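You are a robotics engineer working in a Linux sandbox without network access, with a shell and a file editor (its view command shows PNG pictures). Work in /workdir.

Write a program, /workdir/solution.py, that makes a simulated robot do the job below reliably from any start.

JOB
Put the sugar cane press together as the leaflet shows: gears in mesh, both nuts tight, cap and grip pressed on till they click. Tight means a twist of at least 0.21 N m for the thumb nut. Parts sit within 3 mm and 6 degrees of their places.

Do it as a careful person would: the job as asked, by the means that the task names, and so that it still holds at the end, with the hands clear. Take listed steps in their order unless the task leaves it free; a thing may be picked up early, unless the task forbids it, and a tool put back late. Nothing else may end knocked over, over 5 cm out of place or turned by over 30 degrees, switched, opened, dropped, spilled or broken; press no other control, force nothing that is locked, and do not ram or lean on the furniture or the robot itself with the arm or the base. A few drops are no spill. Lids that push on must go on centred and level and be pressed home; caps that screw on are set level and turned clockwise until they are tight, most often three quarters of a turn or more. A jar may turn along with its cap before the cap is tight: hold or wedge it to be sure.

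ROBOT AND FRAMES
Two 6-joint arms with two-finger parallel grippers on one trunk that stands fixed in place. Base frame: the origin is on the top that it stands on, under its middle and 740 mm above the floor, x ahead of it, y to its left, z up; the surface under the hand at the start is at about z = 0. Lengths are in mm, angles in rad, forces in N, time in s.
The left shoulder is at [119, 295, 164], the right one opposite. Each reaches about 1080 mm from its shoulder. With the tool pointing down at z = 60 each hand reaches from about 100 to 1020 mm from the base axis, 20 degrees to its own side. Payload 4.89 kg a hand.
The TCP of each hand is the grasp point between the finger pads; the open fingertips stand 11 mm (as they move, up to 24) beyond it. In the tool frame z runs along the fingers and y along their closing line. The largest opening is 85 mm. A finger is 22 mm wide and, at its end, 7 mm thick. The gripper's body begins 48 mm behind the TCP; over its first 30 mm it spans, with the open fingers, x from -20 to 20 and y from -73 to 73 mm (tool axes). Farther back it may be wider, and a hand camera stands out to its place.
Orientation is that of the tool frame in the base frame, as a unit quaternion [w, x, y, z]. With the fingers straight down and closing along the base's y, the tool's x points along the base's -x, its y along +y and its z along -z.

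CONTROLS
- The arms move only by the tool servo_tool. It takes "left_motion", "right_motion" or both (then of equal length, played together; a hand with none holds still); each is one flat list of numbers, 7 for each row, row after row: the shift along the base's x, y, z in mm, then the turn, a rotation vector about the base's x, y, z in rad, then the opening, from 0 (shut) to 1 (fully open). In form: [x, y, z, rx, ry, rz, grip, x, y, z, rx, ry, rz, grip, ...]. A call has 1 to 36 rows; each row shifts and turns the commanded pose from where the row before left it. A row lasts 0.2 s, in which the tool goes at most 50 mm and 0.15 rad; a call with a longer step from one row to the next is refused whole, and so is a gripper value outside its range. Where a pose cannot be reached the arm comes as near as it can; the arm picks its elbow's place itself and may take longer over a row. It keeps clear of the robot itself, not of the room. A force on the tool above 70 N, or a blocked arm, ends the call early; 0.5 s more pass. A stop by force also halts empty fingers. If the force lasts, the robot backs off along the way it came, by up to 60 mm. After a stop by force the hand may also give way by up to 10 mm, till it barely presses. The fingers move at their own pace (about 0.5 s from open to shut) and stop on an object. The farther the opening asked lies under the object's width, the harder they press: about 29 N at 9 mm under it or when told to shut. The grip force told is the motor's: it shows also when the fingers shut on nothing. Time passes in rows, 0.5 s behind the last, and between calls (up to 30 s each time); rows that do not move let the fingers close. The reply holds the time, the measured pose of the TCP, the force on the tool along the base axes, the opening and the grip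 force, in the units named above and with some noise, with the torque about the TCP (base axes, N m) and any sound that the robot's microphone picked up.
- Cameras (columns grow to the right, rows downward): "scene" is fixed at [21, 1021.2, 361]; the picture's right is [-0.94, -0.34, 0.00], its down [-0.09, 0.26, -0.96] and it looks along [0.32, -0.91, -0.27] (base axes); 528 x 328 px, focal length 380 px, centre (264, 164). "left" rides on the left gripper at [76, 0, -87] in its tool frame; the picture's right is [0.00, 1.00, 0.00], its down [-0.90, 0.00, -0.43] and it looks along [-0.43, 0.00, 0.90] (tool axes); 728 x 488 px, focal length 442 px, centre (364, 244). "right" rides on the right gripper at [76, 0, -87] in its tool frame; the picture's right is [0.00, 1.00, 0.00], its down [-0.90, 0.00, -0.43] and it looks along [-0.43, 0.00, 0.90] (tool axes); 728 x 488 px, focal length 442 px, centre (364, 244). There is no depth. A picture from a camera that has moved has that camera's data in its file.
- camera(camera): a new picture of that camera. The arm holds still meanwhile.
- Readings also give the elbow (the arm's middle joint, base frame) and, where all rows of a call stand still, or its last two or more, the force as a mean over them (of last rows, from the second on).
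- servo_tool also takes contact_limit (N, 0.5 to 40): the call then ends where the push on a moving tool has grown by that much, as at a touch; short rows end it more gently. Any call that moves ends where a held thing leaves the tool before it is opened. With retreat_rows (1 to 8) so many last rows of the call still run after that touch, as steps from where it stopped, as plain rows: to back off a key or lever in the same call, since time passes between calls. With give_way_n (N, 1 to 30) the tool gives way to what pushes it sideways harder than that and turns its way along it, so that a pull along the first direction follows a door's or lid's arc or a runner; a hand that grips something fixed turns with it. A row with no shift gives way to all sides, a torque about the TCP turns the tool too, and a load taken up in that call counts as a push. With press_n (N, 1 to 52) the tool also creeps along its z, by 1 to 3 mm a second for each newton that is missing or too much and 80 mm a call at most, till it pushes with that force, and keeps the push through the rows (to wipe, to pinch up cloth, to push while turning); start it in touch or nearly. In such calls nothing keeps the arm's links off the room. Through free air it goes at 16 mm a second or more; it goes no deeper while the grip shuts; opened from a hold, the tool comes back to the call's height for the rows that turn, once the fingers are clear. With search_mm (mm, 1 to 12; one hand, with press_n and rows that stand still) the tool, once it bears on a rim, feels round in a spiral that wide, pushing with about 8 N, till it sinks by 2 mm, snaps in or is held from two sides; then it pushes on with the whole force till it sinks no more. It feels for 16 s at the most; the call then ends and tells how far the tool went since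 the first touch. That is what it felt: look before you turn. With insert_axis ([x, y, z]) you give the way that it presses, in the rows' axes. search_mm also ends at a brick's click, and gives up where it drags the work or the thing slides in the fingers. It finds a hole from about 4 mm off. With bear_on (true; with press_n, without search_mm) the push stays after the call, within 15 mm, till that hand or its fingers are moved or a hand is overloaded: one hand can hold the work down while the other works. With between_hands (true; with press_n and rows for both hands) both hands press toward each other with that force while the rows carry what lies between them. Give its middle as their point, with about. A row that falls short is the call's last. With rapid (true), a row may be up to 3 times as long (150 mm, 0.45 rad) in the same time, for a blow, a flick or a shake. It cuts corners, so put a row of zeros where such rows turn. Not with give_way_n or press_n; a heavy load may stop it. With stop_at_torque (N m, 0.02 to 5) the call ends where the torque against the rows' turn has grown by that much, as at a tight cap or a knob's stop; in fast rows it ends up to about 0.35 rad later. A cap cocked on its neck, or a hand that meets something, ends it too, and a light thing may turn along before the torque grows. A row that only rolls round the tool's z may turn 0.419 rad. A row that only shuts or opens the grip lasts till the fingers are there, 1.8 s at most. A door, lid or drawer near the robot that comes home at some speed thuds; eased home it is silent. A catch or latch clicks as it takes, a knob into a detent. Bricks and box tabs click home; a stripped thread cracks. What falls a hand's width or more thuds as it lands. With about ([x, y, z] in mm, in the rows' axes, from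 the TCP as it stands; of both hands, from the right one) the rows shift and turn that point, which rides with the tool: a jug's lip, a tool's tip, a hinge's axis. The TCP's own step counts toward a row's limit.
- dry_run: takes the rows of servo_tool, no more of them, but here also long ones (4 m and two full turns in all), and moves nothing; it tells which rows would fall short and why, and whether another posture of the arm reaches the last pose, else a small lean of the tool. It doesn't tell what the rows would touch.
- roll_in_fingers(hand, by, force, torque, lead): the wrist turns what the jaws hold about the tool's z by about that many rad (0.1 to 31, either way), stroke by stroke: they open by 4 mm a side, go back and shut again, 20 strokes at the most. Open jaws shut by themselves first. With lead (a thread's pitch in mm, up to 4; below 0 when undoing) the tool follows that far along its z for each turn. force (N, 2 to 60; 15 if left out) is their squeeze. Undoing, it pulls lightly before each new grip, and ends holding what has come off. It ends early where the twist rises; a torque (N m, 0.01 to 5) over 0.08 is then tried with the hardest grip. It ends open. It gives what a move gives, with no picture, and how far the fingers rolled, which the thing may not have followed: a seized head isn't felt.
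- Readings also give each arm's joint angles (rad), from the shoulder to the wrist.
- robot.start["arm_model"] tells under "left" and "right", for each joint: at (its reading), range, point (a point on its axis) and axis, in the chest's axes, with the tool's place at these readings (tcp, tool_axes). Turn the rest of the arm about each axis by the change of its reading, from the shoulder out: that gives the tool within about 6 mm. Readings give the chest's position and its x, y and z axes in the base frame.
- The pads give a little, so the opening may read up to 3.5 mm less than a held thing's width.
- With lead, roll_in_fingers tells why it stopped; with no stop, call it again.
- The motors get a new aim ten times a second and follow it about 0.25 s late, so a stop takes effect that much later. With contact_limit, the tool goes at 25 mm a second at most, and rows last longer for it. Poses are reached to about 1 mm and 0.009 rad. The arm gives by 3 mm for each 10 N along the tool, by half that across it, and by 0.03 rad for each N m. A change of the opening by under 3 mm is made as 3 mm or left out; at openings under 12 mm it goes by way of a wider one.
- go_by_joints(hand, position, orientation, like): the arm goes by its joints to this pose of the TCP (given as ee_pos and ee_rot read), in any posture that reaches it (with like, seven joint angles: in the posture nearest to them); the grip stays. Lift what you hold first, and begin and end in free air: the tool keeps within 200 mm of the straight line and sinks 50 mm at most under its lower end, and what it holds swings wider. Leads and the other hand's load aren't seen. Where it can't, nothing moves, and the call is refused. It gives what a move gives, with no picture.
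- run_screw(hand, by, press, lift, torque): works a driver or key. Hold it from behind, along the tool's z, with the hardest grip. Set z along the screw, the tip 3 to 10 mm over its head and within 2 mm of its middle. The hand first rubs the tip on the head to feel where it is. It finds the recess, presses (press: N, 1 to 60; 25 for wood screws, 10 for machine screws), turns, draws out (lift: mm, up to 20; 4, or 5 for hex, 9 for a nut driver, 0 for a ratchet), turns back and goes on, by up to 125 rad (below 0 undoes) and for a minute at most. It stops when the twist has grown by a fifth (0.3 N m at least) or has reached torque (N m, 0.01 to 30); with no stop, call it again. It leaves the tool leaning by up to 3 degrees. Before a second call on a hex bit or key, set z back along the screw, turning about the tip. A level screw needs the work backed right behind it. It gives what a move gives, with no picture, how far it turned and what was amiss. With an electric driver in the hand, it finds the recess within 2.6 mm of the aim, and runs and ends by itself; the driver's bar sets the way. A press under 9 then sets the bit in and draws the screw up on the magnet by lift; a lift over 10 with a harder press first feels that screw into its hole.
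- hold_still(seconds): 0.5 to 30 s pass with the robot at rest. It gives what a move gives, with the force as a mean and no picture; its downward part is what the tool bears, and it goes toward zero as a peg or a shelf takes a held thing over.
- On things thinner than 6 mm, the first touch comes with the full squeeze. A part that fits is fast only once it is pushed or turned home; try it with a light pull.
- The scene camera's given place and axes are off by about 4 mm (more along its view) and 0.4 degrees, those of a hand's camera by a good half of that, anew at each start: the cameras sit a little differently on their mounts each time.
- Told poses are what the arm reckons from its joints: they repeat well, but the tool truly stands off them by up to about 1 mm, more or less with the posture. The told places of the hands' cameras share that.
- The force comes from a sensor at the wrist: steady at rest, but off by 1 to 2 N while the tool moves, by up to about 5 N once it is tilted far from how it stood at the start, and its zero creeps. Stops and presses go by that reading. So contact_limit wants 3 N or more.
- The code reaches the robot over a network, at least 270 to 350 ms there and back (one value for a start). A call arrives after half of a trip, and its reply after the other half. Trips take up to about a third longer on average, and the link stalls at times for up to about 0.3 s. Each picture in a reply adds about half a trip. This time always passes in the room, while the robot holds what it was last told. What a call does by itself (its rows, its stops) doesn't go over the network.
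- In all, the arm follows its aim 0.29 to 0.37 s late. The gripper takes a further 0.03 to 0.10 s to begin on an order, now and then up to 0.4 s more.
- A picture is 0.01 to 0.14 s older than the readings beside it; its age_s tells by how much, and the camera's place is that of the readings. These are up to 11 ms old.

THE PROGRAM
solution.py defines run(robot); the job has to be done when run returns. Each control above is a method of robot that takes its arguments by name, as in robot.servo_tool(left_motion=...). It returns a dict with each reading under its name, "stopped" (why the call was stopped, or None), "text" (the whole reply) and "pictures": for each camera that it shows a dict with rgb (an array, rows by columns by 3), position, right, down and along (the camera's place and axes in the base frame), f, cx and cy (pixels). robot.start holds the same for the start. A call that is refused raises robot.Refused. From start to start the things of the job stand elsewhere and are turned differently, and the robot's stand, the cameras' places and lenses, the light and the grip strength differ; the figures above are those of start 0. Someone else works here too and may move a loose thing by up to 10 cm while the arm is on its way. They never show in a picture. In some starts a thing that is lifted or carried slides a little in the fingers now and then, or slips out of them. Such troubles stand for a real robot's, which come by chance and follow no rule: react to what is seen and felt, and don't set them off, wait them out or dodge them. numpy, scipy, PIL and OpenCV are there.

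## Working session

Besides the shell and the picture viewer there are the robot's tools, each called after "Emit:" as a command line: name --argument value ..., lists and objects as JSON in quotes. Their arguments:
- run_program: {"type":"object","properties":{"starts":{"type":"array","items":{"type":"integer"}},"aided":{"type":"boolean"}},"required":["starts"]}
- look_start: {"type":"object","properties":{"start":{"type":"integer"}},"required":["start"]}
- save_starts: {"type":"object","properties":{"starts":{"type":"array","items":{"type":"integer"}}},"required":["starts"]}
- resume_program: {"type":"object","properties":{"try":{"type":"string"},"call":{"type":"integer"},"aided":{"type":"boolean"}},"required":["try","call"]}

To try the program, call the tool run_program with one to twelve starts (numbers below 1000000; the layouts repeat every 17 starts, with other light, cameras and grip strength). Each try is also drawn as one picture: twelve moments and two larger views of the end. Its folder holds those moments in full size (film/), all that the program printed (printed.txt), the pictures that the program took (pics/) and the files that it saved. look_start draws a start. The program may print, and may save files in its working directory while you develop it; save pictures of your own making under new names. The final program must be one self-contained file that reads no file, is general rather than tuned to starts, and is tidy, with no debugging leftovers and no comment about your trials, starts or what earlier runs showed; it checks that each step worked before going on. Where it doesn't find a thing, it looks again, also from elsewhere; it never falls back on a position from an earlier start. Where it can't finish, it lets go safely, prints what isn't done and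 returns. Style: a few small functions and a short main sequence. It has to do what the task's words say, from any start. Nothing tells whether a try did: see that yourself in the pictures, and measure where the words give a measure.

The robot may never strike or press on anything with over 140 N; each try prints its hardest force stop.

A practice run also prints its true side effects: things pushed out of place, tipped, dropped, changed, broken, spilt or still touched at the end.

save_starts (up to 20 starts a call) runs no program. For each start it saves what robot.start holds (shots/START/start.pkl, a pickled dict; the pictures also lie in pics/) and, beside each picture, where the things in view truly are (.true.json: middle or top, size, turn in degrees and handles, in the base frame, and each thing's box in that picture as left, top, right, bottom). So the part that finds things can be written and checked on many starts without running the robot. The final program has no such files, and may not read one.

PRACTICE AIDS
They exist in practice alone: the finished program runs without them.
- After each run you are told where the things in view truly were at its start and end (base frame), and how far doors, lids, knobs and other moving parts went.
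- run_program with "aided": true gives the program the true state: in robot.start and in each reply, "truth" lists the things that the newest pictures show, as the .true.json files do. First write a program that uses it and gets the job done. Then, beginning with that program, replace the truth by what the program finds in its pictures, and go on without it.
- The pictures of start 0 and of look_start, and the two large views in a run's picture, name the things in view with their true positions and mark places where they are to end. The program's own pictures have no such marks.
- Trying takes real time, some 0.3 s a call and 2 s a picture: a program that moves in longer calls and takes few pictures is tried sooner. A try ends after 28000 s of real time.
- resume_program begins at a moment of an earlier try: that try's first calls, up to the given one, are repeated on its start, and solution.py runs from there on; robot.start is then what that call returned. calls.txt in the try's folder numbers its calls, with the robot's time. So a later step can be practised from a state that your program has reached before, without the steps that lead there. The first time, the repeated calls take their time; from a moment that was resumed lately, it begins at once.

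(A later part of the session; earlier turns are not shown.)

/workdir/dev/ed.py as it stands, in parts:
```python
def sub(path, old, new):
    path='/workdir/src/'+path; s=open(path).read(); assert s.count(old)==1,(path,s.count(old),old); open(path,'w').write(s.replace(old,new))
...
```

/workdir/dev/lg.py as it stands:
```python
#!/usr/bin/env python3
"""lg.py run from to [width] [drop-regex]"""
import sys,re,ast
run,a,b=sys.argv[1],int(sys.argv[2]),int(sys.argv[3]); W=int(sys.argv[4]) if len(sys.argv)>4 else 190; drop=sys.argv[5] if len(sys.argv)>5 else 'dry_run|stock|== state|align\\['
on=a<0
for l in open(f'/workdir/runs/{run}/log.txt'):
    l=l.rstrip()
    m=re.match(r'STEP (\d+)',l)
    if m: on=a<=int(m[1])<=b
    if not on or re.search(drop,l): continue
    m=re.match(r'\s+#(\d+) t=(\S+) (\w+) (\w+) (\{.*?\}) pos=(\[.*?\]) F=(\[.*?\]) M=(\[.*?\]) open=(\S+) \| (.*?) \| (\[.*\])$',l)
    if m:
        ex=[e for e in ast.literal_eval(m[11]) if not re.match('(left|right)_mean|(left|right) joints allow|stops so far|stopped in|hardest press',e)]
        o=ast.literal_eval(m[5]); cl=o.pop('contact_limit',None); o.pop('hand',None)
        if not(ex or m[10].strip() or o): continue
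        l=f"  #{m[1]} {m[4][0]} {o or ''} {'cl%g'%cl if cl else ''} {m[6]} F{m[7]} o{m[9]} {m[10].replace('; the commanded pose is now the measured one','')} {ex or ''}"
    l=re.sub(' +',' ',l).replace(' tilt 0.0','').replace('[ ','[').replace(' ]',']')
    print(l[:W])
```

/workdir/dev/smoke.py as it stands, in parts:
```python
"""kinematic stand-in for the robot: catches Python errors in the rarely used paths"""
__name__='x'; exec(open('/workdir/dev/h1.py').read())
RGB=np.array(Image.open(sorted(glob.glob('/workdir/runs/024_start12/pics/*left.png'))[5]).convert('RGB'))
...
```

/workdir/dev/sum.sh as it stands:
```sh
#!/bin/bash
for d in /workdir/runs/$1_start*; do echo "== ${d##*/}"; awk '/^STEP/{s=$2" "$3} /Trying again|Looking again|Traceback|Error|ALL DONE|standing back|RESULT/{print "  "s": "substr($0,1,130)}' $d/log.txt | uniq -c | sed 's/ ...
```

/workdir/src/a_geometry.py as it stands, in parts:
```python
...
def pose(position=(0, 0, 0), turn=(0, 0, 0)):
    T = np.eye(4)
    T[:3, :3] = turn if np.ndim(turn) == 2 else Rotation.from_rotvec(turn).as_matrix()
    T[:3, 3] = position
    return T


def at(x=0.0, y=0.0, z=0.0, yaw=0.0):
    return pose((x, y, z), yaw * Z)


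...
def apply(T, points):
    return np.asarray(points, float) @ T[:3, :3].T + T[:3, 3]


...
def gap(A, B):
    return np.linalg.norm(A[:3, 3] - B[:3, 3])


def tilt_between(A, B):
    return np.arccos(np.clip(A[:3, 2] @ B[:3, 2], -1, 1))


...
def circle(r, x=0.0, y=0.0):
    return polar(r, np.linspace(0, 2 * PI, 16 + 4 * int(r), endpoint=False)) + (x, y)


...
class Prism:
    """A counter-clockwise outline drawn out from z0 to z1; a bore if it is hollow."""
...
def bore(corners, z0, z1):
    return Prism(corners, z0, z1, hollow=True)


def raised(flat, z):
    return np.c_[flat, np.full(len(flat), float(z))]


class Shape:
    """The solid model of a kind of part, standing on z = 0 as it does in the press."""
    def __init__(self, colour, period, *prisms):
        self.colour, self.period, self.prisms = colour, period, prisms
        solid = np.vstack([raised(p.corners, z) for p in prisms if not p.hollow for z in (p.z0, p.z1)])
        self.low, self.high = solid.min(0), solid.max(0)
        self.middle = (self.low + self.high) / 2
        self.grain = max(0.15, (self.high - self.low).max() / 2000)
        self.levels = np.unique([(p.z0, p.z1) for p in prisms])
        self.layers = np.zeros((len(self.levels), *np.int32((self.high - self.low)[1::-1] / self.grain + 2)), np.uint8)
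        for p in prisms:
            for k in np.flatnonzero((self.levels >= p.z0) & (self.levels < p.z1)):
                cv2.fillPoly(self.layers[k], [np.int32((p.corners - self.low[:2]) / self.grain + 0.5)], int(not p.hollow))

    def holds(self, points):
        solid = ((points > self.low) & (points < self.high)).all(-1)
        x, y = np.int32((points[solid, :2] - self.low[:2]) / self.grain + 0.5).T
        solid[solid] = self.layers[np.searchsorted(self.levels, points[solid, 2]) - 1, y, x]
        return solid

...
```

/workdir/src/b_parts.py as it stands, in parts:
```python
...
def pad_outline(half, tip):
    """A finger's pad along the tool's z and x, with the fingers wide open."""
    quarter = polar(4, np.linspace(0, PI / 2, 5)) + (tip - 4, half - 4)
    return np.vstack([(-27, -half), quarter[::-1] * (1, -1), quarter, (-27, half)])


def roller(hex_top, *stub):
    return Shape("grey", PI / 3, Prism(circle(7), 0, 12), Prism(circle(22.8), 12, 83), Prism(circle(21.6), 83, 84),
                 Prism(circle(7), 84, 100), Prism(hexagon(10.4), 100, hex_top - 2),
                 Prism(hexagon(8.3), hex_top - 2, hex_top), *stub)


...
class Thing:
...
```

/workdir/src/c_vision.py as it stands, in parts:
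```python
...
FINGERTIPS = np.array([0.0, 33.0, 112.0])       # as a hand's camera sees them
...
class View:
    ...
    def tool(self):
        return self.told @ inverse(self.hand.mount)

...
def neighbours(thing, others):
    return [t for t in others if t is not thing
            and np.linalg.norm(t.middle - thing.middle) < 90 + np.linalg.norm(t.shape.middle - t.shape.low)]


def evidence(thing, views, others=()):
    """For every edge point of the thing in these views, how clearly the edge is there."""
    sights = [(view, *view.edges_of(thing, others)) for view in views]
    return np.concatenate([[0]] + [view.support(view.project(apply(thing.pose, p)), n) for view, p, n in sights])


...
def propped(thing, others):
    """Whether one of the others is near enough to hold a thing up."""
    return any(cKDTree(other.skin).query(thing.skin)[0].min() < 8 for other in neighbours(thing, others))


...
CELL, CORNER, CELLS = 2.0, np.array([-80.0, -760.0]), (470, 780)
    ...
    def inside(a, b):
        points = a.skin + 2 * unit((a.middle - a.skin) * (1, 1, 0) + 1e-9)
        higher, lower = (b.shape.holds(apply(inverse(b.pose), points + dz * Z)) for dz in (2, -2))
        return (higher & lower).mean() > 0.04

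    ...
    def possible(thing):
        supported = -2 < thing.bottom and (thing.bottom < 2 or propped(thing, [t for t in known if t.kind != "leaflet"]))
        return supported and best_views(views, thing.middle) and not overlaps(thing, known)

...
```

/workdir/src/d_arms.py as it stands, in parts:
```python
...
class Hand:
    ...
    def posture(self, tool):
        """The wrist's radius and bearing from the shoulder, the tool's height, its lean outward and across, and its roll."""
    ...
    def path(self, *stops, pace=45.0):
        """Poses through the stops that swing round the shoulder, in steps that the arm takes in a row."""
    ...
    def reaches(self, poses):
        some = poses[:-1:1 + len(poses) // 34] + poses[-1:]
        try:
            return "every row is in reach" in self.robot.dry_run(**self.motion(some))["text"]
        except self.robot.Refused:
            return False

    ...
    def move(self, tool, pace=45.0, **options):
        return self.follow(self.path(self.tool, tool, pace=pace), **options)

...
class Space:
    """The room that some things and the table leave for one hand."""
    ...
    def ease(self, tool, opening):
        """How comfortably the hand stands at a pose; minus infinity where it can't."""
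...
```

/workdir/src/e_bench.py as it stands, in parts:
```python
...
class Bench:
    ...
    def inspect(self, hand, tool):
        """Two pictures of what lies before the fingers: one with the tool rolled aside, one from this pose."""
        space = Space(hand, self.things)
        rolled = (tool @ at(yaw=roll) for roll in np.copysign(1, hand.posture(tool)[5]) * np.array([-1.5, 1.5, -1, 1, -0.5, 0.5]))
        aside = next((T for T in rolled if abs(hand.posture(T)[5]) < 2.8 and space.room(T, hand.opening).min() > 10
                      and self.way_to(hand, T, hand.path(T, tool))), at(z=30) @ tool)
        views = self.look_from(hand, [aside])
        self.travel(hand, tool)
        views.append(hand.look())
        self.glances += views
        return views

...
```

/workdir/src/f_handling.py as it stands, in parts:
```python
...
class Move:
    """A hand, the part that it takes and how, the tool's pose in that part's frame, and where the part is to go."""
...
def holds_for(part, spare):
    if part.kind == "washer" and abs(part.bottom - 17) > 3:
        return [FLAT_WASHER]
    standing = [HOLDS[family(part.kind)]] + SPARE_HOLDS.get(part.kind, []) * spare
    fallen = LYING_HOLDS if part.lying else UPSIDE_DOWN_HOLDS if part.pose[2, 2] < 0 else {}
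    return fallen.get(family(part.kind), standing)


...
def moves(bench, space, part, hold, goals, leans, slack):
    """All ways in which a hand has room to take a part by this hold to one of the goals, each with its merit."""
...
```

```bash
cd /workdir; awk 'length>120{print FILENAME":"FNR":"length": "$0}' src/*.py; python3 -m pyflakes --version 2>&1 | head -1
```

```text
src/a_geometry.py:143:122:                 cv2.fillPoly(self.layers[k], [np.int32((p.corners - self.low[:2]) / self.grain + 0.5)], int(not p.hollow))
src/a_geometry.py:166:125:         tops = [raised(grid, z)[self.holds(raised(grid, z - 0.1)) & ~self.holds(raised(grid, z + 0.1))] for z in self.levels]
src/b_parts.py:33:121:     "pads": Shape("black", 0, Prism(pad_outline(11.2, 10.1), -48.9, -43.8), Prism(pad_outline(10.8, 10.6), -43.8, -42.5),
src/b_parts.py:41:125:     "holder": Shape("wood", PI, Prism(box(-110, 110, -32, 32), 0, 20), *[bore(circle(7.6, x), 2, 20) for x in (-75, 0, 75)]),
src/c_vision.py:154:123:         return frame @ pose(change[:3], change[3:6]) @ back, pose(FINGERTIPS + change[6:9], change[9:]) @ pose(-FINGERTIPS)
src/c_vision.py:261:122:     return [(at(*(CORNER + CELL * np.array(p)), 0, turns[p]), scores[p]) for p in sorted(peaks, key=lambda p: -scores[p])]
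src/c_vision.py:294:125:     return any(coincide(thing, other) or inside(thing, other) or inside(other, thing) for other in neighbours(thing, others))
src/c_vision.py:309:121:         supported = -2 < thing.bottom and (thing.bottom < 2 or propped(thing, [t for t in known if t.kind != "leaflet"]))
src/c_vision.py:326:124:                 guesses += itertools.islice((p for p in places if possible(p[0])), count + (1 if leaning and height else 3))
src/c_vision.py:346:122:         drive, side = (evidence(Thing(kind, roller.pose), near, others) - 0.3 for kind in ("drive roller", "side roller"))
src/d_arms.py:17:123:         self.load, self.origin, self.taken_at = None, None, None    # also the poses of the part and the tool at its taking
src/d_arms.py:54:125:         """The wrist's radius and bearing from the shoulder, the tool's height, its lean outward and across, and its roll."""
src/d_arms.py:65:124:         z = np.array([outward * x - across * y, outward * y + across * x, -np.sqrt(max(0, 1 - outward ** 2 - across ** 2))])
src/d_arms.py:132:132:             if np.abs(apply(tool, tips) - apply(self.tool, tips))[:, :2].max() < 0.25 + 0.05 * attempt and gap(tool, self.tool) < 1:
src/d_arms.py:172:132:             self.eases[key] = min(least, 5) - 0.1 * abs(self.hand.posture(tool)[5]) - 3 * (1 + tool[2, 2]) if least > 1 else -np.inf
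src/e_bench.py:30:121:         self.tried, self.doubts = [], []    # grasps tried in the present step, and places where a part was seen in error
src/e_bench.py:74:130:         rolled = (tool @ at(yaw=roll) for roll in np.copysign(1, hand.posture(tool)[5]) * np.array([-1.5, 1.5, -1, 1, -0.5, 0.5]))
src/f_handling.py:36:126: SPARE_HOLDS = {"pan": [Hold(58.4, ACROSS, [(-50, 10.5), (50, 10.5)])], "plate": [Hold(50, ACROSS, [(-30, 10.5), (30, 10.5)])],
src/f_handling.py:93:128:                 yield merit + space.hand.side * tool[1, 3] / 1000, Move(space.hand, part, hold, hold.width + slack, grasp, goal)
src/f_handling.py:116:129:         options += [option for hold in holds_for(part, spare) for option in moves(bench, space, part, hold, goals, leans, slack)]
src/f_handling.py:202:122:     """See how the part sits in the fingers now: most likely as it did or a little lower, else anyhow between the pads."""
src/f_handling.py:277:129:         return off_shoulder / 10 + sum(min(spaces[0].points.query(skin + share * pull)[0].min(), 30) for share in (0.25, 0.5, 1))
src/f_handling.py:325:123:     """What a hand still holds goes back to where it lay: the way it lay or, if the arm can't do that, the way it hangs."""
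src/f_handling.py:328:121:         if Space(hand, bench.things).ease(tool, hand.opening) == -np.inf or not hand.reaches(hand.path(hand.tool, tool)):
src/g_steps.py:130:123:     """Decide which hand takes which of the step's parts and how, first fetching one out if none can be used as it lies."""
src/g_steps.py:151:121:     mate = min((thing for thing in bench.built if thing.kind == step.mate), key=lambda thing: gap(thing.pose, move.goal))
src/g_steps.py:172:127:     return (abs(part.pose - goal)[:3, 3] < (2.5, 2.5, 4)).all() and tilt_between(part.pose, goal) < 0.07 and abs(turned) < 0.09
python3.13: No module named pyflakes
```

```bash
cd /workdir; cat > /tmp/e2.py <<'EOF'
import sys; sys.path.insert(0,'/workdir/dev')
from ed import sub
sub('a_geometry.py','''            for k in np.flatnonzero((self.levels >= p.z0) & (self.levels < p.z1)):
                cv2.fillPoly(self.layers[k], [np.int32((p.corners - self.low[:2]) / self.grain + 0.5)], int(not p.hollow))
''','''            for k in np.flatnonzero((self.levels >= p.z0) & (self.levels < p.z1)):
                cv2.fillPoly(self.layers[k], [self.cells(p.corners)], int(not p.hollow))

    def cells(self, flat):
        return np.int32((flat - self.low[:2]) / self.grain + 0.5)
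''')
sub('a_geometry.py','x, y = np.int32((points[solid, :2] - self.low[:2]) / self.grain + 0.5).T','x, y = self.cells(points[solid, :2]).T')
sub('a_geometry.py','''~self.holds(raised(grid, z + 0.1))] for z in self.levels]''','''~self.holds(raised(grid, z + 0.1))]
                for z in self.levels]''')
sub('b_parts.py','''    "pads": Shape("black", 0, Prism(pad_outline(11.2, 10.1), -48.9, -43.8), Prism(pad_outline(10.8, 10.6), -43.8, -42.5),
''','''    "pads": Shape("black", 0,
                  Prism(pad_outline(11.2, 10.1), -48.9, -43.8), Prism(pad_outline(10.8, 10.6), -43.8, -42.5),
''')
sub('b_parts.py','''0, 20), *[bore(circle(7.6, x), 2, 20)''','''0, 20),
                    *[bore(circle(7.6, x), 2, 20)''')
sub('c_vision.py','''        return frame @ pose(change[:3], change[3:6]) @ back, pose(FINGERTIPS + change[6:9], change[9:]) @ pose(-FINGERTIPS)
''','''        return (frame @ pose(change[:3], change[3:6]) @ back,
                pose(FINGERTIPS + change[6:9], change[9:]) @ pose(-FINGERTIPS))
''')
sub('c_vision.py','''    return [(at(*(CORNER + CELL * np.array(p)), 0, turns[p]), scores[p]) for p in sorted(peaks, key=lambda p: -scores[p])]
''','''    return [(at(*(CORNER + CELL * np.array(p)), 0, turns[p]), scores[p])
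            for p in sorted(peaks, key=lambda p: -scores[p])]
''')
sub('c_vision.py','''inside(other, thing) for other in neighbours(thing, others))''','''inside(other, thing)
               for other in neighbours(thing, others))''')
sub('c_vision.py','''        supported = -2 < thing.bottom and (thing.bottom < 2 or propped(thing, [t for t in known if t.kind != "leaflet"]))
''','''        props = [other for other in known if other.kind != "leaflet"]
        supported = -2 < thing.bottom and (thing.bottom < 2 or propped(thing, props))
''')
sub('c_vision.py','''                guesses += itertools.islice((p for p in places if possible(p[0])), count + (1 if leaning and height else 3))
''','''                spares = 1 if leaning and height else 3
                guesses += itertools.islice((place for place in places if possible(place[0])), count + spares)
''')
sub('c_vision.py','''        drive, side = (evidence(Thing(kind, roller.pose), near, others) - 0.3 for kind in ("drive roller", "side roller"))
''','''        drive, side = (evidence(Thing(f"{role} roller", roller.pose), near, others) - 0.3 for role in ("drive", "side"))
''')
sub('d_arms.py','''        self.load, self.origin, self.taken_at = None, None, None    # also the poses of the part and the tool at its taking
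''','''        self.load = None
        self.origin = self.taken_at = None      # the poses of the load and of the tool when it was taken
''')
sub('d_arms.py','''"""The wrist's radius and bearing from the shoulder, the tool's height, its lean outward and across, and its roll."""''',
 '''"""The wrist's radius and bearing from the shoulder; the tool's height, lean outward and across, and roll."""''')
sub('d_arms.py','''        z = np.array([outward * x - across * y, outward * y + across * x, -np.sqrt(max(0, 1 - outward ** 2 - across ** 2))])
''','''        downward = np.sqrt(max(0, 1 - outward ** 2 - across ** 2))
        z = np.array([outward * x - across * y, outward * y + across * x, -downward])
''')
sub('d_arms.py','''            if np.abs(apply(tool, tips) - apply(self.tool, tips))[:, :2].max() < 0.25 + 0.05 * attempt and gap(tool, self.tool) < 1:
''','''            off = np.abs(apply(tool, tips) - apply(self.tool, tips))[:, :2].max()
            if off < 0.25 + 0.05 * attempt and gap(tool, self.tool) < 1:
''')
sub('d_arms.py','''            self.eases[key] = min(least, 5) - 0.1 * abs(self.hand.posture(tool)[5]) - 3 * (1 + tool[2, 2]) if least > 1 else -np.inf
''','''            strain = 0.1 * abs(self.hand.posture(tool)[5]) + 3 * (1 + tool[2, 2]) if least > 1 else np.inf
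            self.eases[key] = min(least, 5) - strain
''')
sub('e_bench.py','# grasps tried in the present step, and places where a part was seen in error','# grasps tried in the present step, and where a part was seen in error')
sub('e_bench.py','''        space = Space(hand, self.things)
        rolled = (tool @ at(yaw=roll) for roll in np.copysign(1, hand.posture(tool)[5]) * np.array([-1.5, 1.5, -1, 1, -0.5, 0.5]))
''','''        space, sense = Space(hand, self.things), np.copysign(1, hand.posture(tool)[5])
        rolled = (tool @ at(yaw=sense * roll) for roll in (-1.5, 1.5, -1, 1, -0.5, 0.5))
''')
sub('f_handling.py','''(50, 10.5)])], "plate"''','''(50, 10.5)])],
               "plate"''')
sub('f_handling.py','''                yield merit + space.hand.side * tool[1, 3] / 1000, Move(space.hand, part, hold, hold.width + slack, grasp, goal)
''','''                own_side = space.hand.side * tool[1, 3] / 1000
                yield merit + own_side, Move(space.hand, part, hold, hold.width + slack, grasp, goal)
''')
sub('f_handling.py','''        options += [option for hold in holds_for(part, spare) for option in moves(bench, space, part, hold, goals, leans, slack)]
''','''        for hold in holds_for(part, spare):
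            options += moves(bench, space, part, hold, goals, leans, slack)
''')
sub('f_handling.py','''"""See how the part sits in the fingers now: most likely as it did or a little lower, else anyhow between the pads."""''',
 '''"""See how the held part sits now: most likely as it did or a little lower, else anyhow between the pads."""''')
sub('f_handling.py','''        return off_shoulder / 10 + sum(min(spaces[0].points.query(skin + share * pull)[0].min(), 30) for share in (0.25, 0.5, 1))
''','''        gaps = [spaces[0].points.query(skin + share * pull)[0].min() for share in (0.25, 0.5, 1)]
        return off_shoulder / 10 + np.minimum(gaps, 30).sum()
''')
sub('f_handling.py','''"""What a hand still holds goes back to where it lay: the way it lay or, if the arm can't do that, the way it hangs."""''',
 '''"""What a hand still holds goes back to its old place: as it lay or, if the arm can't do that, as it hangs."""''')
sub('f_handling.py','''        if Space(hand, bench.things).ease(tool, hand.opening) == -np.inf or not hand.reaches(hand.path(hand.tool, tool)):
''','''        roomy = Space(hand, bench.things).ease(tool, hand.opening) > -np.inf
        if not (roomy and hand.reaches(hand.path(hand.tool, tool))):
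''')
sub('g_steps.py','''"""Decide which hand takes which of the step's parts and how, first fetching one out if none can be used as it lies."""''',
 '''"""Decide which hand takes which of the step's parts and how, fetching one out if none will do as it lies."""''')
sub('g_steps.py','''    mate = min((thing for thing in bench.built if thing.kind == step.mate), key=lambda thing: gap(thing.pose, move.goal))
''','''    mates = [thing for thing in bench.built if thing.kind == step.mate]
    mate = min(mates, key=lambda thing: gap(thing.pose, move.goal))
''')
sub('g_steps.py','''    return (abs(part.pose - goal)[:3, 3] < (2.5, 2.5, 4)).all() and tilt_between(part.pose, goal) < 0.07 and abs(turned) < 0.09
''','''    near = (abs(part.pose - goal)[:3, 3] < (2.5, 2.5, 4)).all()
    return near and tilt_between(part.pose, goal) < 0.07 and abs(turned) < 0.09
''')
EOF
python3 /tmp/e2.py; awk 'length>120{print FILENAME":"FNR":"length": "$0}' src/*.py; time python3 dev/smoke.py | tail -12; python3 dev/build.py main1.py 99; df -h /workdir | tail -1; du -sh runs
```

```text
    fetch -> cap [440. -20.   8.] tilt 0.0
cap [0.   3.14 0.  ] ok 16s
    fetch -> bushing [ 365. -290.    7.] tilt 0.0
bushing [0.   1.16 0.  ] ok 1s
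    fetch -> bushing [425. -95.  14.] tilt 90.0
bushing [0.   3.14 0.  ] trouble: the bushing had to be tipped over 9s
    fetch -> grip [ 365. -290.   12.] tilt 90.0
    fetch -> grip [ 410. -170.   31.] tilt 0.0
grip [0.   1.57 0.  ] ok 21s
    fetch -> grip [ 365. -290.   12.] tilt 90.0
    fetch -> grip [ 410. -155.   31.] tilt 0.0
grip [0.   3.14 0.  ] ok 19s
1788 lines
/dev/vda        252G  6.2G   75G   8% /
4.8G	runs
real	1m44.376s
user	1m44.275s
sys	0m0.236s
```

Emit:
run_program --starts '[24,25,26,27,28,29,30,31]' --aided false

```text
start 24: the program ran to its end; ended at 2337 s after 1106 calls; force stops 0; side effects: none; picture: runs/032_start24/film.png
truly, at the start (base frame, mm): juice pan middle [413.0, -364.0, 8.0], turned -84.0 degrees; side roller middle [701.0, 268.0, 58.0], turned -55.0 degrees; drive roller middle [155.0, 62.0, 67.0], turned -51.0 degrees; side roller middle [601.0, 307.0, 58.0], turned -116.0 degrees; spacer tube middle [403.0, 239.0, 52.0], turned -77.0 degrees; washer middle [377.0, 346.0, 18.0], turned -77.0 degrees; spacer tube middle [417.0, 181.0, 52.0], turned -77.0 degrees; washer middle [389.0, 298.0, 18.0], turned -77.0 degrees; top plate middle [526.0, -331.0, 5.0], turned -87.0 degrees; bronze bushing middle [545.0, -4.0, 7.0], turned 150.0 degrees; gear wheel middle [434.0, 487.0, 7.0], turned -35.0 degrees; bronze bushing middle [212.0, -149.0, 7.0], turned -66.0 degrees; gear wheel middle [229.0, 344.0, 7.0], turned -49.0 degrees; bronze bushing middle [501.0, -160.0, 7.0], turned 178.0 degrees; gear wheel middle [493.0, 96.0, 7.0], turned 171.0 degrees; press crank middle [270.0, -51.0, 20.0], turned 129.0 degrees
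truly, at the end (base frame, mm): juice pan middle [364.0, -50.0, 38.0], turned -90.0 degrees; side roller middle [380.0, -98.0, 90.0], turned 164.0 degrees; drive roller middle [380.0, -50.0, 99.0], turned -30.0 degrees; side roller middle [380.0, -2.0, 90.0], turned -136.0 degrees; washer middle [380.0, 68.0, 130.0], turned -124.0 degrees; spacer tube middle [380.0, 68.0, 74.0], turned -77.0 degrees; top plate middle [380.0, -51.0, 124.0], turned 90.0 degrees; gear wheel middle [380.0, -97.0, 140.0], turned -135.0 degrees; gear wheel middle [380.0, -49.0, 140.0], turned -149.0 degrees; gear wheel middle [380.0, -2.0, 140.0], turned 165.0 degrees; press crank middle [381.0, -101.0, 168.0], turned -89.0 degrees; thumb nut middle [380.0, 68.0, 138.0], turned 90.0 degrees; crank grip middle [381.0, -155.0, 188.0], turned 31.0 degrees; shaft cap middle [380.0, -50.0, 166.0], turned -130.0 degrees; roller holder middle [500.0, 270.0, 10.0], turned -90.0 degrees; parts board middle [397.0, 264.0, 13.0], turned -77.0 degrees

start 25: the program ran to its end; ended at 3924 s after 2116 calls; force stops 0; side effects: none; picture: runs/032_start25/film.png
truly, at the start (base frame, mm): juice pan middle [110.0, -181.0, 8.0], turned -68.0 degrees; side roller middle [299.0, 398.0, 58.0], turned -20.0 degrees; drive roller middle [580.0, 201.0, 23.0], turned -159.0 degrees; side roller middle [527.0, 103.0, 58.0], turned 148.0 degrees; spacer tube middle [395.0, 381.0, 52.0], turned -83.0 degrees; washer middle [382.0, 490.0, 18.0], turned -83.0 degrees; spacer tube middle [403.0, 321.0, 52.0], turned -83.0 degrees; washer middle [388.0, 440.0, 18.0], turned -83.0 degrees; top plate middle [576.0, -332.0, 5.0], turned -87.0 degrees; bronze bushing middle [457.0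, 32.0, 7.0], turned -164.0 degrees; gear wheel middle [288.0, 204.0, 7.0], turned 107.0 degrees; bronze bushing middle [342.0, -240.0, 7.0], turned -52.0 degrees; gear wheel middle [93.0, 194.0, 7.0], turned 6.0 degrees; bronze bushing middle [312.0, 53.0, 7.0], turned 84.0 degrees; gear wheel middle [282.0, 290.0, 7.0], turned 94.0 degrees; press crank middle [413.0, -342.0, 20.0], turned -97.0 degrees
truly, at the end (base frame, mm): juice pan middle [364.0, 50.0, 38.0], turned -90.0 degrees; side roller middle [380.0, 2.0, 90.0], turned -111.0 degrees; drive roller middle [380.0, 50.0, 99.0], turned 35.0 degrees; side roller middle [380.0, 98.0, 90.0], turned 133.0 degrees; washer middle [382.0, 490.0, 18.0], turned -83.0 degrees; spacer tube middle [380.0, 168.0, 74.0], turned -69.0 degrees; washer middle [388.0, 440.0, 18.0], turned -83.0 degrees; top plate middle [380.0, 50.0, 124.0], turned 90.0 degrees; bronze bushing middle [380.0, 50.0, 126.0], turned -28.0 degrees; gear wheel middle [288.0, 204.0, 7.0], turned 107.0 degrees; bronze bushing middle [380.0, 98.0, 126.0], turned 7.0 degrees; gear wheel middle [93.0, 194.0, 7.0], turned 6.0 degrees; bronze bushing middle [315.0, 67.0, 12.0], turned 139.0 degrees; gear wheel middle [282.0, 290.0, 7.0], turned 94.0 degrees; press crank middle [413.0, -342.0, 20.0], turned -97.0 degrees; thumb nut middle [219.0, 89.0, 7.0], turned -92.0 degrees

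start 26: the program ran to its end; ended at 3181 s after 1612 calls; force stops 0; side effects: none; picture: runs/032_start26/film.png
truly, at the start (base frame, mm): juice pan middle [352.0, -270.0, 8.0], turned -87.0 degrees; side roller middle [272.0, 528.0, 58.0], turned -97.0 degrees; drive roller middle [439.0, 157.0, 67.0], turned -94.0 degrees; side roller middle [485.0, 315.0, 58.0], turned 109.0 degrees; spacer tube middle [311.0, 297.0, 52.0], turned -88.0 degrees; washer middle [306.0, 407.0, 18.0], turned -88.0 degrees; spacer tube middle [313.0, 237.0, 52.0], turned -88.0 degrees; washer middle [308.0, 357.0, 18.0], turned -88.0 degrees; top plate middle [448.0, -232.0, 5.0], turned 88.0 degrees; bronze bushing middle [191.0, 143.0, 7.0], turned -119.0 degrees; gear wheel middle [219.0, 423.0, 7.0], turned -10.0 degrees; gear wheel middle [176.0, 293.0, 7.0], turned 167.0 degrees; gear wheel middle [405.0, 57.0, 7.0], turned -173.0 degrees; press crank middle [227.0, -462.0, 20.0], turned -83.0 degrees; thumb nut middle [357.0, -35.0, 7.0], turned -32.0 degrees; crank grip middle [174.0, -256.0, 13.0], turned -61.0 degrees
truly, at the end (base frame, mm): juice pan middle [264.0, 1.0, 38.0], turned -90.0 degrees; side roller middle [280.0, -48.0, 90.0], turned 164.0 degrees; drive roller middle [280.0, 0.0, 99.0], turned -148.0 degrees; side roller middle [280.0, 48.0, 90.0], turned 44.0 degrees; spacer tube middle [281.0, 118.0, 74.0], turned 157.0 degrees; top plate middle [280.0, 0.0, 124.0], turned -90.0 degrees; gear wheel middle [280.0, -48.0, 140.0], turned -75.0 degrees; gear wheel middle [280.0, 1.0, 140.0], turned 92.0 degrees; gear wheel middle [280.0, 48.0, 140.0], turned 165.0 degrees; press crank middle [282.0, -51.0, 168.0], turned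 -88.0 degrees; thumb nut middle [280.0, 118.0, 138.0], turned 92.0 degrees; crank grip middle [284.0, -104.0, 188.0], turned 128.0 degrees; shaft cap middle [280.0, 1.0, 166.0], turned -49.0 degrees; roller holder middle [400.0, 320.0, 10.0], turned -90.0 degrees

start 27: the program ran to its end; ended at 2435 s after 1167 calls; force stops 0; side effects: none; picture: runs/032_start27/film.png
truly, at the start (base frame, mm): juice pan middle [165.0, -247.0, 8.0], turned 97.0 degrees; side roller middle [323.0, 320.0, 58.0], turned -160.0 degrees; drive roller middle [493.0, 44.0, 67.0], turned -84.0 degrees; side roller middle [559.0, 265.0, 58.0], turned -37.0 degrees; spacer tube middle [323.0, 470.0, 52.0], turned -83.0 degrees; washer middle [310.0, 579.0, 18.0], turned -83.0 degrees; spacer tube middle [330.0, 410.0, 52.0], turned -83.0 degrees; washer middle [316.0, 529.0, 18.0], turned -83.0 degrees; top plate middle [475.0, -146.0, 5.0], turned -68.0 degrees; bronze bushing middle [226.0, 399.0, 7.0], turned -178.0 degrees; gear wheel middle [465.0, 663.0, 7.0], turned -50.0 degrees; bronze bushing middle [346.0, -104.0, 7.0], turned -98.0 degrees; gear wheel middle [240.0, 320.0, 7.0], turned 177.0 degrees; bronze bushing middle [247.0, 221.0, 7.0], turned 62.0 degrees; gear wheel middle [451.0, 305.0, 7.0], turned -7.0 degrees; press crank middle [520.0, 159.0, 20.0], turned 0.0 degrees
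truly, at the end (base frame, mm): juice pan middle [364.0, 151.0, 38.0], turned -90.0 degrees; side roller middle [380.0, 198.0, 90.0], turned 166.0 degrees; drive roller middle [380.0, 150.0, 99.0], turned -90.0 degrees; side roller middle [380.0, 102.0, 90.0], turned -134.0 degrees; spacer tube middle [380.0, 269.0, 74.0], turned -114.0 degrees; washer middle [380.0, 32.0, 130.0], turned -138.0 degrees; spacer tube middle [380.0, 32.0, 74.0], turned -169.0 degrees; washer middle [380.0, 268.0, 130.0], turned -101.0 degrees; top plate middle [380.0, 150.0, 124.0], turned 90.0 degrees; gear wheel middle [380.0, 198.0, 140.0], turned 105.0 degrees; gear wheel middle [380.0, 102.0, 140.0], turned 106.0 degrees; gear wheel middle [380.0, 150.0, 140.0], turned 30.0 degrees; press crank middle [380.0, 99.0, 168.0], turned -90.0 degrees; thumb nut middle [380.0, 268.0, 138.0], turned -170.0 degrees; thumb nut middle [380.0, 32.0, 138.0], turned -116.0 degrees; crank grip middle [380.0, 45.0, 188.0], turned 42.0 degrees

start 28: the program ran to its end; ended at 1941 s after 967 calls; force stops 0; side effects: none; picture: runs/032_start28/film.png
truly, at the start (base frame, mm): juice pan middle [404.0, -254.0, 8.0], turned -94.0 degrees; side roller middle [562.0, 456.0, 58.0], turned 177.0 degrees; drive roller middle [590.0, 361.0, 67.0], turned 112.0 degrees; side roller middle [229.0, 131.0, 58.0], turned 85.0 degrees; spacer tube middle [326.0, 333.0, 52.0], turned -92.0 degrees; spacer tube middle [324.0, 273.0, 52.0], turned -92.0 degrees; top plate middle [504.0, -248.0, 5.0], turned -88.0 degrees; bronze bushing middle [503.0, 106.0, 7.0], turned -169.0 degrees; gear wheel middle [218.0, 440.0, 7.0], turned -57.0 degrees; bronze bushing middle [410.0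, -106.0, 7.0], turned 114.0 degrees; gear wheel middle [417.0, 200.0, 7.0], turned -80.0 degrees; bronze bushing middle [179.0, -210.0, 7.0], turned 86.0 degrees; thumb nut middle [446.0, 5.0, 7.0], turned 172.0 degrees; thumb nut middle [502.0, -9.0, 7.0], turned -118.0 degrees; crank grip middle [464.0, -435.0, 13.0], turned -16.0 degrees; shaft cap middle [231.0, -52.0, 8.0], turned -100.0 degrees
truly, at the end (base frame, mm): juice pan middle [313.0, 50.0, 38.0], turned -90.0 degrees; side roller middle [330.0, 2.0, 90.0], turned 46.0 degrees; drive roller middle [330.0, 50.0, 99.0], turned 32.0 degrees; side roller middle [330.0, 98.0, 90.0], turned 104.0 degrees; spacer tube middle [330.0, -68.0, 74.0], turned -152.0 degrees; washer middle [330.0, 168.0, 130.0], turned -92.0 degrees; spacer tube middle [329.0, 168.0, 74.0], turned -78.0 degrees; top plate middle [330.0, 50.0, 124.0], turned -90.0 degrees; gear wheel middle [330.0, 51.0, 140.0], turned -150.0 degrees; gear wheel middle [330.0, 98.0, 140.0], turned -16.0 degrees; gear wheel middle [330.0, 3.0, 140.0], turned -75.0 degrees; press crank middle [332.0, -1.0, 168.0], turned -88.0 degrees; thumb nut middle [330.0, -68.0, 138.0], turned 111.0 degrees; thumb nut middle [330.0, 168.0, 138.0], turned -154.0 degrees; crank grip middle [334.0, -55.0, 188.0], turned -149.0 degrees; shaft cap middle [330.0, 50.0, 166.0], turned -54.0 degrees

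start 29: the program ran to its end; ended at 3225 s after 1820 calls; force stops 0; side effects: none; picture: runs/032_start29/film.png
truly, at the start (base frame, mm): juice pan middle [414.0, -208.0, 8.0], turned -68.0 degrees; side roller middle [628.0, 291.0, 23.0], turned 107.0 degrees; drive roller middle [180.0, 357.0, 67.0], turned 108.0 degrees; side roller middle [583.0, 436.0, 58.0], turned -121.0 degrees; spacer tube middle [393.0, 371.0, 52.0], turned -91.0 degrees; washer middle [394.0, 481.0, 18.0], turned -91.0 degrees; spacer tube middle [392.0, 311.0, 52.0], turned -91.0 degrees; washer middle [393.0, 431.0, 18.0], turned -91.0 degrees; top plate middle [613.0, -336.0, 5.0], turned 63.0 degrees; bronze bushing middle [275.0, 195.0, 7.0], turned -175.0 degrees; gear wheel middle [304.0, 380.0, 7.0], turned -32.0 degrees; bronze bushing middle [230.0, 6.0, 7.0], turned 50.0 degrees; gear wheel middle [305.0, 599.0, 7.0], turned 118.0 degrees; thumb nut middle [507.0, 158.0, 7.0], turned 25.0 degrees; thumb nut middle [500.0, 50.0, 7.0], turned 57.0 degrees; shaft cap middle [566.0, 31.0, 8.0], turned 52.0 degrees
truly, at the end (base frame, mm): juice pan middle [364.0, 50.0, 38.0], turned -90.0 degrees; side roller middle [681.0, 286.0, 23.0], turned 97.0 degrees; drive roller middle [380.0, 50.0, 99.0], turned 78.0 degrees; side roller middle [380.0, 98.0, 90.0], turned -161.0 degrees; spacer tube middle [393.0, 371.0, 52.0], turned -91.0 degrees; washer middle [394.0, 481.0, 18.0], turned -91.0 degrees; spacer tube middle [392.0, 311.0, 52.0], turned -91.0 degrees; washer middle [393.0, 431.0, 18.0], turned -91.0 degrees; top plate middle [613.0, -336.0, 5.0], turned 63.0 degrees; bronze bushing middle [275.0, 195.0, 7.0], turned -175.0 degrees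; gear wheel middle [304.0, 380.0, 7.0], turned -32.0 degrees; gear wheel middle [305.0, 599.0, 7.0], turned 118.0 degrees; bronze bushing middle [407.0, -426.0, 7.0], turned 157.0 degrees; thumb nut middle [507.0, 158.0, 7.0], turned 25.0 degrees; thumb nut middle [500.0, 50.0, 7.0], turned 57.0 degrees; shaft cap middle [566.0, 31.0, 8.0], turned 52.0 degrees

start 30: the program ran to its end; ended at 2494 s after 1262 calls; force stops 0; side effects: none; picture: runs/032_start30/film.png
truly, at the start (base frame, mm): juice pan middle [413.0, -387.0, 8.0], turned -75.0 degrees; side roller middle [600.0, 241.0, 58.0], turned 20.0 degrees; drive roller middle [468.0, 79.0, 67.0], turned -21.0 degrees; side roller middle [701.0, 254.0, 58.0], turned -138.0 degrees; spacer tube middle [407.0, 272.0, 52.0], turned -78.0 degrees; spacer tube middle [420.0, 213.0, 52.0], turned -78.0 degrees; top plate middle [539.0, -398.0, 5.0], turned -92.0 degrees; bronze bushing middle [497.0, -111.0, 7.0], turned 47.0 degrees; gear wheel middle [303.0, 223.0, 7.0], turned -15.0 degrees; bronze bushing middle [473.0, -14.0, 7.0], turned -93.0 degrees; bronze bushing middle [491.0, -219.0, 7.0], turned 127.0 degrees; press crank middle [164.0, -332.0, 20.0], turned 83.0 degrees; thumb nut middle [310.0, -211.0, 7.0], turned 79.0 degrees; thumb nut middle [556.0, 38.0, 7.0], turned 88.0 degrees; crank grip middle [619.0, -350.0, 13.0], turned -154.0 degrees; shaft cap middle [214.0, -78.0, 8.0], turned 147.0 degrees
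truly, at the end (base frame, mm): juice pan middle [363.0, -50.0, 38.0], turned -90.0 degrees; side roller middle [380.0, -3.0, 90.0], turned -15.0 degrees; drive roller middle [380.0, -50.0, 99.0], turned -30.0 degrees; side roller middle [380.0, -98.0, 90.0], turned 105.0 degrees; spacer tube middle [380.0, -167.0, 74.0], turned -122.0 degrees; spacer tube middle [380.0, 67.0, 74.0], turned -78.0 degrees; top plate middle [380.0, -50.0, 124.0], turned 90.0 degrees; gear wheel middle [380.0, -2.0, 140.0], turned -15.0 degrees; gear wheel middle [380.0, -50.0, 140.0], turned -89.0 degrees; gear wheel middle [380.0, -98.0, 140.0], turned -134.0 degrees; press crank middle [382.0, -102.0, 168.0], turned -88.0 degrees; thumb nut middle [380.0, -168.0, 138.0], turned -5.0 degrees; thumb nut middle [380.0, 68.0, 138.0], turned 68.0 degrees; crank grip middle [384.0, -155.0, 188.0], turned -13.0 degrees; shaft cap middle [380.0, -50.0, 166.0], turned 133.0 degrees; roller holder middle [500.0, 270.0, 10.0], turned -90.0 degrees

start 31: the program ran to its end; ended at 1961 s after 922 calls; force stops 0; side effects: none; picture: runs/032_start31/film.png
truly, at the start (base frame, mm): juice pan middle [276.0, -371.0, 8.0], turned 45.0 degrees; side roller middle [621.0, 366.0, 23.0], turned 109.0 degrees; drive roller middle [483.0, 93.0, 67.0], turned 150.0 degrees; side roller middle [350.0, 479.0, 58.0], turned 122.0 degrees; spacer tube middle [357.0, 233.0, 52.0], turned -90.0 degrees; washer middle [358.0, 343.0, 18.0], turned -90.0 degrees; spacer tube middle [357.0, 173.0, 52.0], turned -90.0 degrees; washer middle [358.0, 293.0, 18.0], turned -90.0 degrees; top plate middle [305.0, -566.0, 5.0], turned -165.0 degrees; bronze bushing middle [274.0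, -204.0, 7.0], turned -14.0 degrees; gear wheel middle [240.0, 160.0, 7.0], turned 48.0 degrees; bronze bushing middle [149.0, -1.0, 7.0], turned 116.0 degrees; bronze bushing middle [435.0, -277.0, 7.0], turned 63.0 degrees; gear wheel middle [201.0, -137.0, 7.0], turned -130.0 degrees; press crank middle [524.0, -179.0, 20.0], turned -13.0 degrees; thumb nut middle [513.0, -108.0, 7.0], turned -78.0 degrees
truly, at the end (base frame, mm): juice pan middle [364.0, -49.0, 38.0], turned -90.0 degrees; side roller middle [380.0, -98.0, 90.0], turned -136.0 degrees; drive roller middle [380.0, -50.0, 99.0], turned 151.0 degrees; side roller middle [380.0, -2.0, 90.0], turned 44.0 degrees; spacer tube middle [380.0, -168.0, 74.0], turned -120.0 degrees; washer middle [380.0, -168.0, 130.0], turned -153.0 degrees; spacer tube middle [380.0, 68.0, 74.0], turned -76.0 degrees; top plate middle [380.0, -50.0, 124.0], turned -90.0 degrees; gear wheel middle [380.0, -1.0, 140.0], turned 45.0 degrees; gear wheel middle [380.0, -50.0, 140.0], turned -149.0 degrees; gear wheel middle [380.0, -98.0, 140.0], turned -134.0 degrees; press crank middle [380.0, -102.0, 168.0], turned -89.0 degrees; thumb nut middle [380.0, -168.0, 138.0], turned -149.0 degrees; thumb nut middle [380.0, 68.0, 138.0], turned -108.0 degrees; crank grip middle [381.0, -155.0, 188.0], turned -13.0 degrees; shaft cap middle [380.0, -50.0, 166.0], turned 17.0 degrees
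```

```bash
cd /workdir; dev/sum.sh 032 | cut -c1-150 | head -120
```

```text
== 032_start24
  0 pan: Trying again: the pan does not lie as it seemed to.
  13 nut: Trying again: the fingers met something beside the nut.
  19 grip: ALL DONE
== 032_start25
  9 bushing: Trying again: the bushing has slipped out of the fingers.
     25   9 bushing: Trying again: there was no room to take the bushing.
  9 bushing: Traceback (most recent call last):
== 032_start26
  0 pan: Trying again: the pan does not lie as it seemed to.
  1 side: Trying again: the side roller has slipped out of the fingers.
  4 spacer: Trying again: the spacer has slipped out of the fingers.
  6 plate: Trying again: the plate has slipped out of the fingers.
  12 nut: Trying again: the nut has slipped out of the fingers.
      2   17 crank: Trying again: the crank has slipped out of the fingers.
  19 grip: ALL DONE
== 032_start27
  5 spacer: Trying again: the spacer has slipped out of the fingers.
      2   14 gear: Trying again: the gear has slipped out of the fingers.
  19 grip: ALL DONE
== 032_start28
  19 grip: ALL DONE
== 032_start29
      4   3 side: Trying again: there was no room to take the side roller.
     10   3 side: Trying again: no side roller was found.
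      4   3 side: Trying again: the side roller does not lie as it seemed to.
      2   3 side: Trying again: no side roller was found.
  3 side: Trying again: the side roller does not lie as it seemed to.
      5   3 side: Trying again: no side roller was found.
  3 side: Traceback (most recent call last):
== 032_start30
  0 pan: Trying again: the pan does not lie as it seemed to.
  6 plate: Trying again: the plate has slipped out of the fingers.
  9 bushing: Trying again: the bushing does not lie as it seemed to.
  17 crank: Trying again: the crank has slipped out of the fingers.
  19 grip: ALL DONE
== 032_start31
  19 grip: Trying again: the grip does not lie as it seemed to.
  19 grip: ALL DONE
```

```bash
cd /workdir; python3 dev/lg.py 032_start25 9 9 200 | head -50; echo ......; python3 dev/lg.py 032_start29 0 3 200 | grep -v "touch" | head -90
```

```text
STEP 9 bushing 48.0
 plan: none ['bushing mid [312.08 53.13 7.] yaw 0.0'] 124cpu
 #440 plan left bushing mid [312.08 53.13 7.] yaw 0.0 from [357.05 -1.21 32.07 0.29 0.4 -0.5] room [7.42 20.57 inf] to [374.82 -3.45 151.07] [-0.18 0.47 -1.71] room [7.48 25. inf] 126cpu
 #447 examine bushing mid [312.13 52.82 7.] yaw 0.0 moved [0.06 -0.32 0.] 0deg clear 0.64
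 #459 l [291.9, 55.2, 130.3] F[1.8, -1.6, -1.2] o0.0 stopped in row 4 (left hand): the held thing left the tool 
Trying again: the bushing has slipped out of the fingers.
 new bushing mid [301.82 73.15 12.07] yaw 82.7 tilt 66.5
 truth set()
 plan: none [] 160cpu
 plan: none [] 160cpu
 plan: none ['bushing mid [301.82 73.15 12.07] yaw 82.7 tilt 66.5'] 160cpu
 plan: none ['bushing mid [301.82 73.15 12.07] yaw 82.7 tilt 66.5'] 161cpu
 plan: none ['bushing mid [301.82 73.15 12.07] yaw 82.7 tilt 66.5'] 171cpu
 plan: none ['bushing mid [301.82 73.15 12.07] yaw 82.7 tilt 66.5'] 172cpu
 plan: none ['bushing mid [301.82 73.15 12.07] yaw 82.7 tilt 66.5'] 178cpu
 plan: none ['bushing mid [301.82 73.15 12.07] yaw 82.7 tilt 66.5'] 179cpu
 #529 l cl3 [294.6, 80.0, 46.3] F[1.4, -1.6, -0.5] o0.0 touch 
Trying again: there was no room to take the bushing.
 new bushing mid [314.95 68.27 12.07] yaw 52.9 tilt 66.5
 gone bushing mid [301.82 73.15 12.07] yaw 82.7 tilt 66.5
 truth set()
 plan: none [] 205cpu
 plan: none [] 205cpu
 plan: none ['bushing mid [314.95 68.27 12.07] yaw 52.9 tilt 66.5'] 205cpu
 plan: none ['bushing mid [314.95 68.27 12.07] yaw 52.9 tilt 66.5'] 206cpu
 plan: none ['bushing mid [314.95 68.27 12.07] yaw 52.9 tilt 66.5'] 214cpu
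 plan: none ['bushing mid [314.95 68.27 12.07] yaw 52.9 tilt 66.5'] 214cpu
 plan: none ['bushing mid [314.95 68.27 12.07] yaw 52.9 tilt 66.5'] 219cpu
 plan: none ['bushing mid [314.95 68.27 12.07] yaw 52.9 tilt 66.5'] 220cpu
Trying again: there was no room to take the bushing.
 truth set()
 plan: none [] 257cpu
 plan: none [] 257cpu
 plan: none ['bushing mid [314.96 68.47 12.07] yaw 53.2 tilt 66.5'] 258cpu
 plan: none ['bushing mid [314.96 68.47 12.07] yaw 53.2 tilt 66.5'] 259cpu
 plan: none ['bushing mid [314.96 68.47 12.07] yaw 53.2 tilt 66.5'] 271cpu
 plan: none ['bushing mid [314.96 68.47 12.07] yaw 53.2 tilt 66.5'] 271cpu
 plan: none ['bushing mid [314.96 68.47 12.07] yaw 53.2 tilt 66.5'] 279cpu
 plan: none ['bushing mid [314.96 68.47 12.07] yaw 53.2 tilt 66.5'] 280cpu
Trying again: there was no room to take the bushing.
 truth set()
 plan: none [] 320cpu
 plan: none [] 320cpu
 plan: none ['bushing mid [314.96 68.44 12.07] yaw 52.9 tilt 66.5'] 321cpu
 plan: none ['bushing mid [314.96 68.44 12.07] yaw 52.9 tilt 66.5'] 321cpu
 plan: none ['bushing mid [314.96 68.44 12.07] yaw 52.9 tilt 66.5'] 329cpu
 plan: none ['bushing mid [314.96 68.44 12.07] yaw 52.9 tilt 66.5'] 329cpu
 plan: none ['bushing mid [314.96 68.44 12.07] yaw 52.9 tilt 66.5'] 337cpu
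 plan: none ['bushing mid [314.96 68.44 12.07] yaw 52.9 tilt 66.5'] 338cpu
Trying again: there was no room to take the bushing.
......
STEP 0 pan 0
 #95 plan right pan mid [414.84 -208.86 7.25] yaw -67.8 from [434.22 0.6 21.76 0. 0. -1.67] room [6.36 25. inf] to [380.12 78.48 51.76] [0. 0. -0.8] room [16.67 25. inf] 75cpu
 #103 examine pan mid [414.66 -208.84 7.25] yaw -67.8 moved [-0.18 0.03 0.] 0deg clear 0.68
 #113 entered turn 0 above seat [-0.21 -0.4 9.29]
 #114 let go pan mid [363.92 49.47 37.34] yaw -90.0
 #123 locate[install] pan mid [364.03 49.39 37.15] yaw -90.0 moved [0.27 -0.07 -0.1] clear 0.71
STEP 1 side roller -48
 #128 plan left side roller mid [583.11 435.93 58.] yaw 0.0 from [523.45 0.03 111.51 0. 0. 0.03] room [25. 25. 35.76] to [380.15 97.95 143.51] [0. 0. 0.03] room [25. 25. inf] 78cpu
 #136 examine side roller mid [582.41 435.58 58.] yaw -2.7 moved [-0.7 -0.35 0.] 0deg clear 0.41
 #149 entered turn 0 above seat [-0.44 0.37 7.8]
 #150 let go side roller mid [380.13 98.22 91.7] yaw -47.3 tilt 0.3
 #159 locate[install] side roller mid [380.17 98.12 90.42] yaw -41.1 moved [0.03 0.17 0.42] clear 0.44
STEP 2 drive roller 0
 plan: none ['drive roller mid [179.65 356.54 67.] yaw 0.0'] 83cpu
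 plan: none ['drive roller mid [179.65 356.54 67.] yaw 0.0'] 83cpu
 #166 plan left drive roller mid [179.65 356.54 67.] yaw 0.0 from [299.87 -0.36 112.35 -0.64 -0.07 0.28] room [25. 25. inf] to [237.51 102.49 112.35] [-0.63 -0.12 0.05] room [25. 25. inf] 84cpu
 #174 examine drive roller mid [179.59 357.22 67.] yaw -11.4 moved [-0.06 0.68 0.] 0deg clear 0.61
 #183 load moved [-4.61 -0.02 5.53] 0.0deg
 #185 let go drive roller mid [229.88 110.33 59.82] yaw -41.4 tilt 0.2
 #190 plan left drive roller mid [230. 110. 67.] yaw -41.4 from [353.78 -1.07 111.51 0. 0. 0.04] room [25. 25. inf] to [380.33 49.95 143.51] [0. 0. 0.2] room [14.41 25. inf] 85cpu
 #198 examine drive roller mid [230.39 110.09 67.] yaw -38.9 moved [0.39 0.09 0.] 0deg clear 0.44
 #216 entered turn 0 above seat [-0.08 0.31 7.8]
 #217 let go drive roller mid [380.34 49.89 99.] yaw -42.2 tilt 0.2
 #226 locate[install] drive roller mid [380.49 50.17 99.53] yaw -45.3 moved [0.16 0.22 0.53] clear 0.46
STEP 3 side roller 48
 plan: none [] 92cpu
 plan: none [] 92cpu
 plan: none ['side roller mid [628.73 290.97 22.78] yaw 17.1 tilt 90.0'] 93cpu
 plan: none ['side roller mid [628.73 290.97 22.78] yaw 17.1 tilt 90.0'] 93cpu
 plan: none ['side roller mid [628.73 290.97 22.78] yaw 17.1 tilt 90.0'] 123cpu
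 plan: none ['side roller mid [628.73 290.97 22.78] yaw 17.1 tilt 90.0'] 124cpu
Trying again: there was no room to take the side roller.
 new side roller mid [641.14 291.62 22.78] yaw 12.6 tilt 90.0
 gone side roller mid [628.73 290.97 22.78] yaw 17.1 tilt 90.0
 truth set()
 plan: none [] 156cpu
 plan: none [] 156cpu
 plan: none ['side roller mid [641.14 291.62 22.78] yaw 12.6 tilt 90.0'] 156cpu
 plan: none ['side roller mid [641.14 291.62 22.78] yaw 12.6 tilt 90.0'] 156cpu
 plan: none ['side roller mid [641.14 291.62 22.78] yaw 12.6 tilt 90.0'] 177cpu
 plan: none ['side roller mid [641.14 291.62 22.78] yaw 12.6 tilt 90.0'] 177cpu
Trying again: there was no room to take the side roller.
 new side roller mid [658.83 291.87 22.78] yaw 8.3 tilt 90.0
 gone side roller mid [641.14 291.62 22.78] yaw 12.6 tilt 90.0
 truth set()
 plan: none [] 219cpu
 plan: none [] 219cpu
 plan: none ['side roller mid [658.83 291.87 22.78] yaw 8.3 tilt 90.0'] 219cpu
 plan: none ['side roller mid [658.83 291.87 22.78] yaw 8.3 tilt 90.0'] 220cpu
 plan: none ['side roller mid [658.83 291.87 22.78] yaw 8.3 tilt 90.0'] 248cpu
 plan: none ['side roller mid [658.83 291.87 22.78] yaw 8.3 tilt 90.0'] 248cpu
Trying again: there was no room to take the side roller.
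 new side roller mid [669.97 288.33 22.78] yaw 8.2 tilt 90.0
 gone side roller mid [658.83 291.87 22.78] yaw 8.3 tilt 90.0
 truth set()
 plan: none [] 289cpu
 plan: none [] 289cpu
 plan: none ['side roller mid [669.97 288.33 22.78] yaw 8.2 tilt 90.0'] 289cpu
 plan: none ['side roller mid [669.97 288.33 22.78] yaw 8.2 tilt 90.0'] 290cpu
 plan: none ['side roller mid [669.97 288.33 22.78] yaw 8.2 tilt 90.0'] 315cpu
 plan: none ['side roller mid [669.97 288.33 22.78] yaw 8.2 tilt 90.0'] 316cpu
Trying again: there was no room to take the side roller.
 gone side roller mid [669.97 288.33 22.78] yaw 8.2 tilt 90.0
 truth set()
Trying again: no side roller was found.
 truth set()
Trying again: no side roller was found.
 truth set()
Trying again: no side roller was found.
 truth set()
Trying again: no side roller was found.
 truth set()
Trying again: no side roller was found.
 truth set()
Trying again: no side roller was found.
 truth set()
Trying again: no side roller was found.
 truth set()
Trying again: no side roller was found.
 truth set()
Trying again: no side roller was found.
 truth set()
Trying again: no side roller was found.
 new side roller mid [643.78 -614.2 30.82] yaw -74.1 tilt 113.3
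 truth set()
 plan: none [] 703cpu
 plan: none [] 703cpu
 #1060 plan right side roller mid [643.78 -614.2 30.82] yaw -74.1 tilt 113.3 from [507.62 -0.01 46.78 0.3 -0.83 -2.17] room [16.34 19.33 inf] to [462.07 -297.07 41.88] [-0. -0.82 0.98] room [25. 16.43
 #1068 examine side roller mid [639.22 -619.46 30.82] yaw -71.9 tilt 113.3 moved [-4.56 -5.26 0.] 2deg clear 0.17
Trying again: the side roller does not lie as it seemed to.
```

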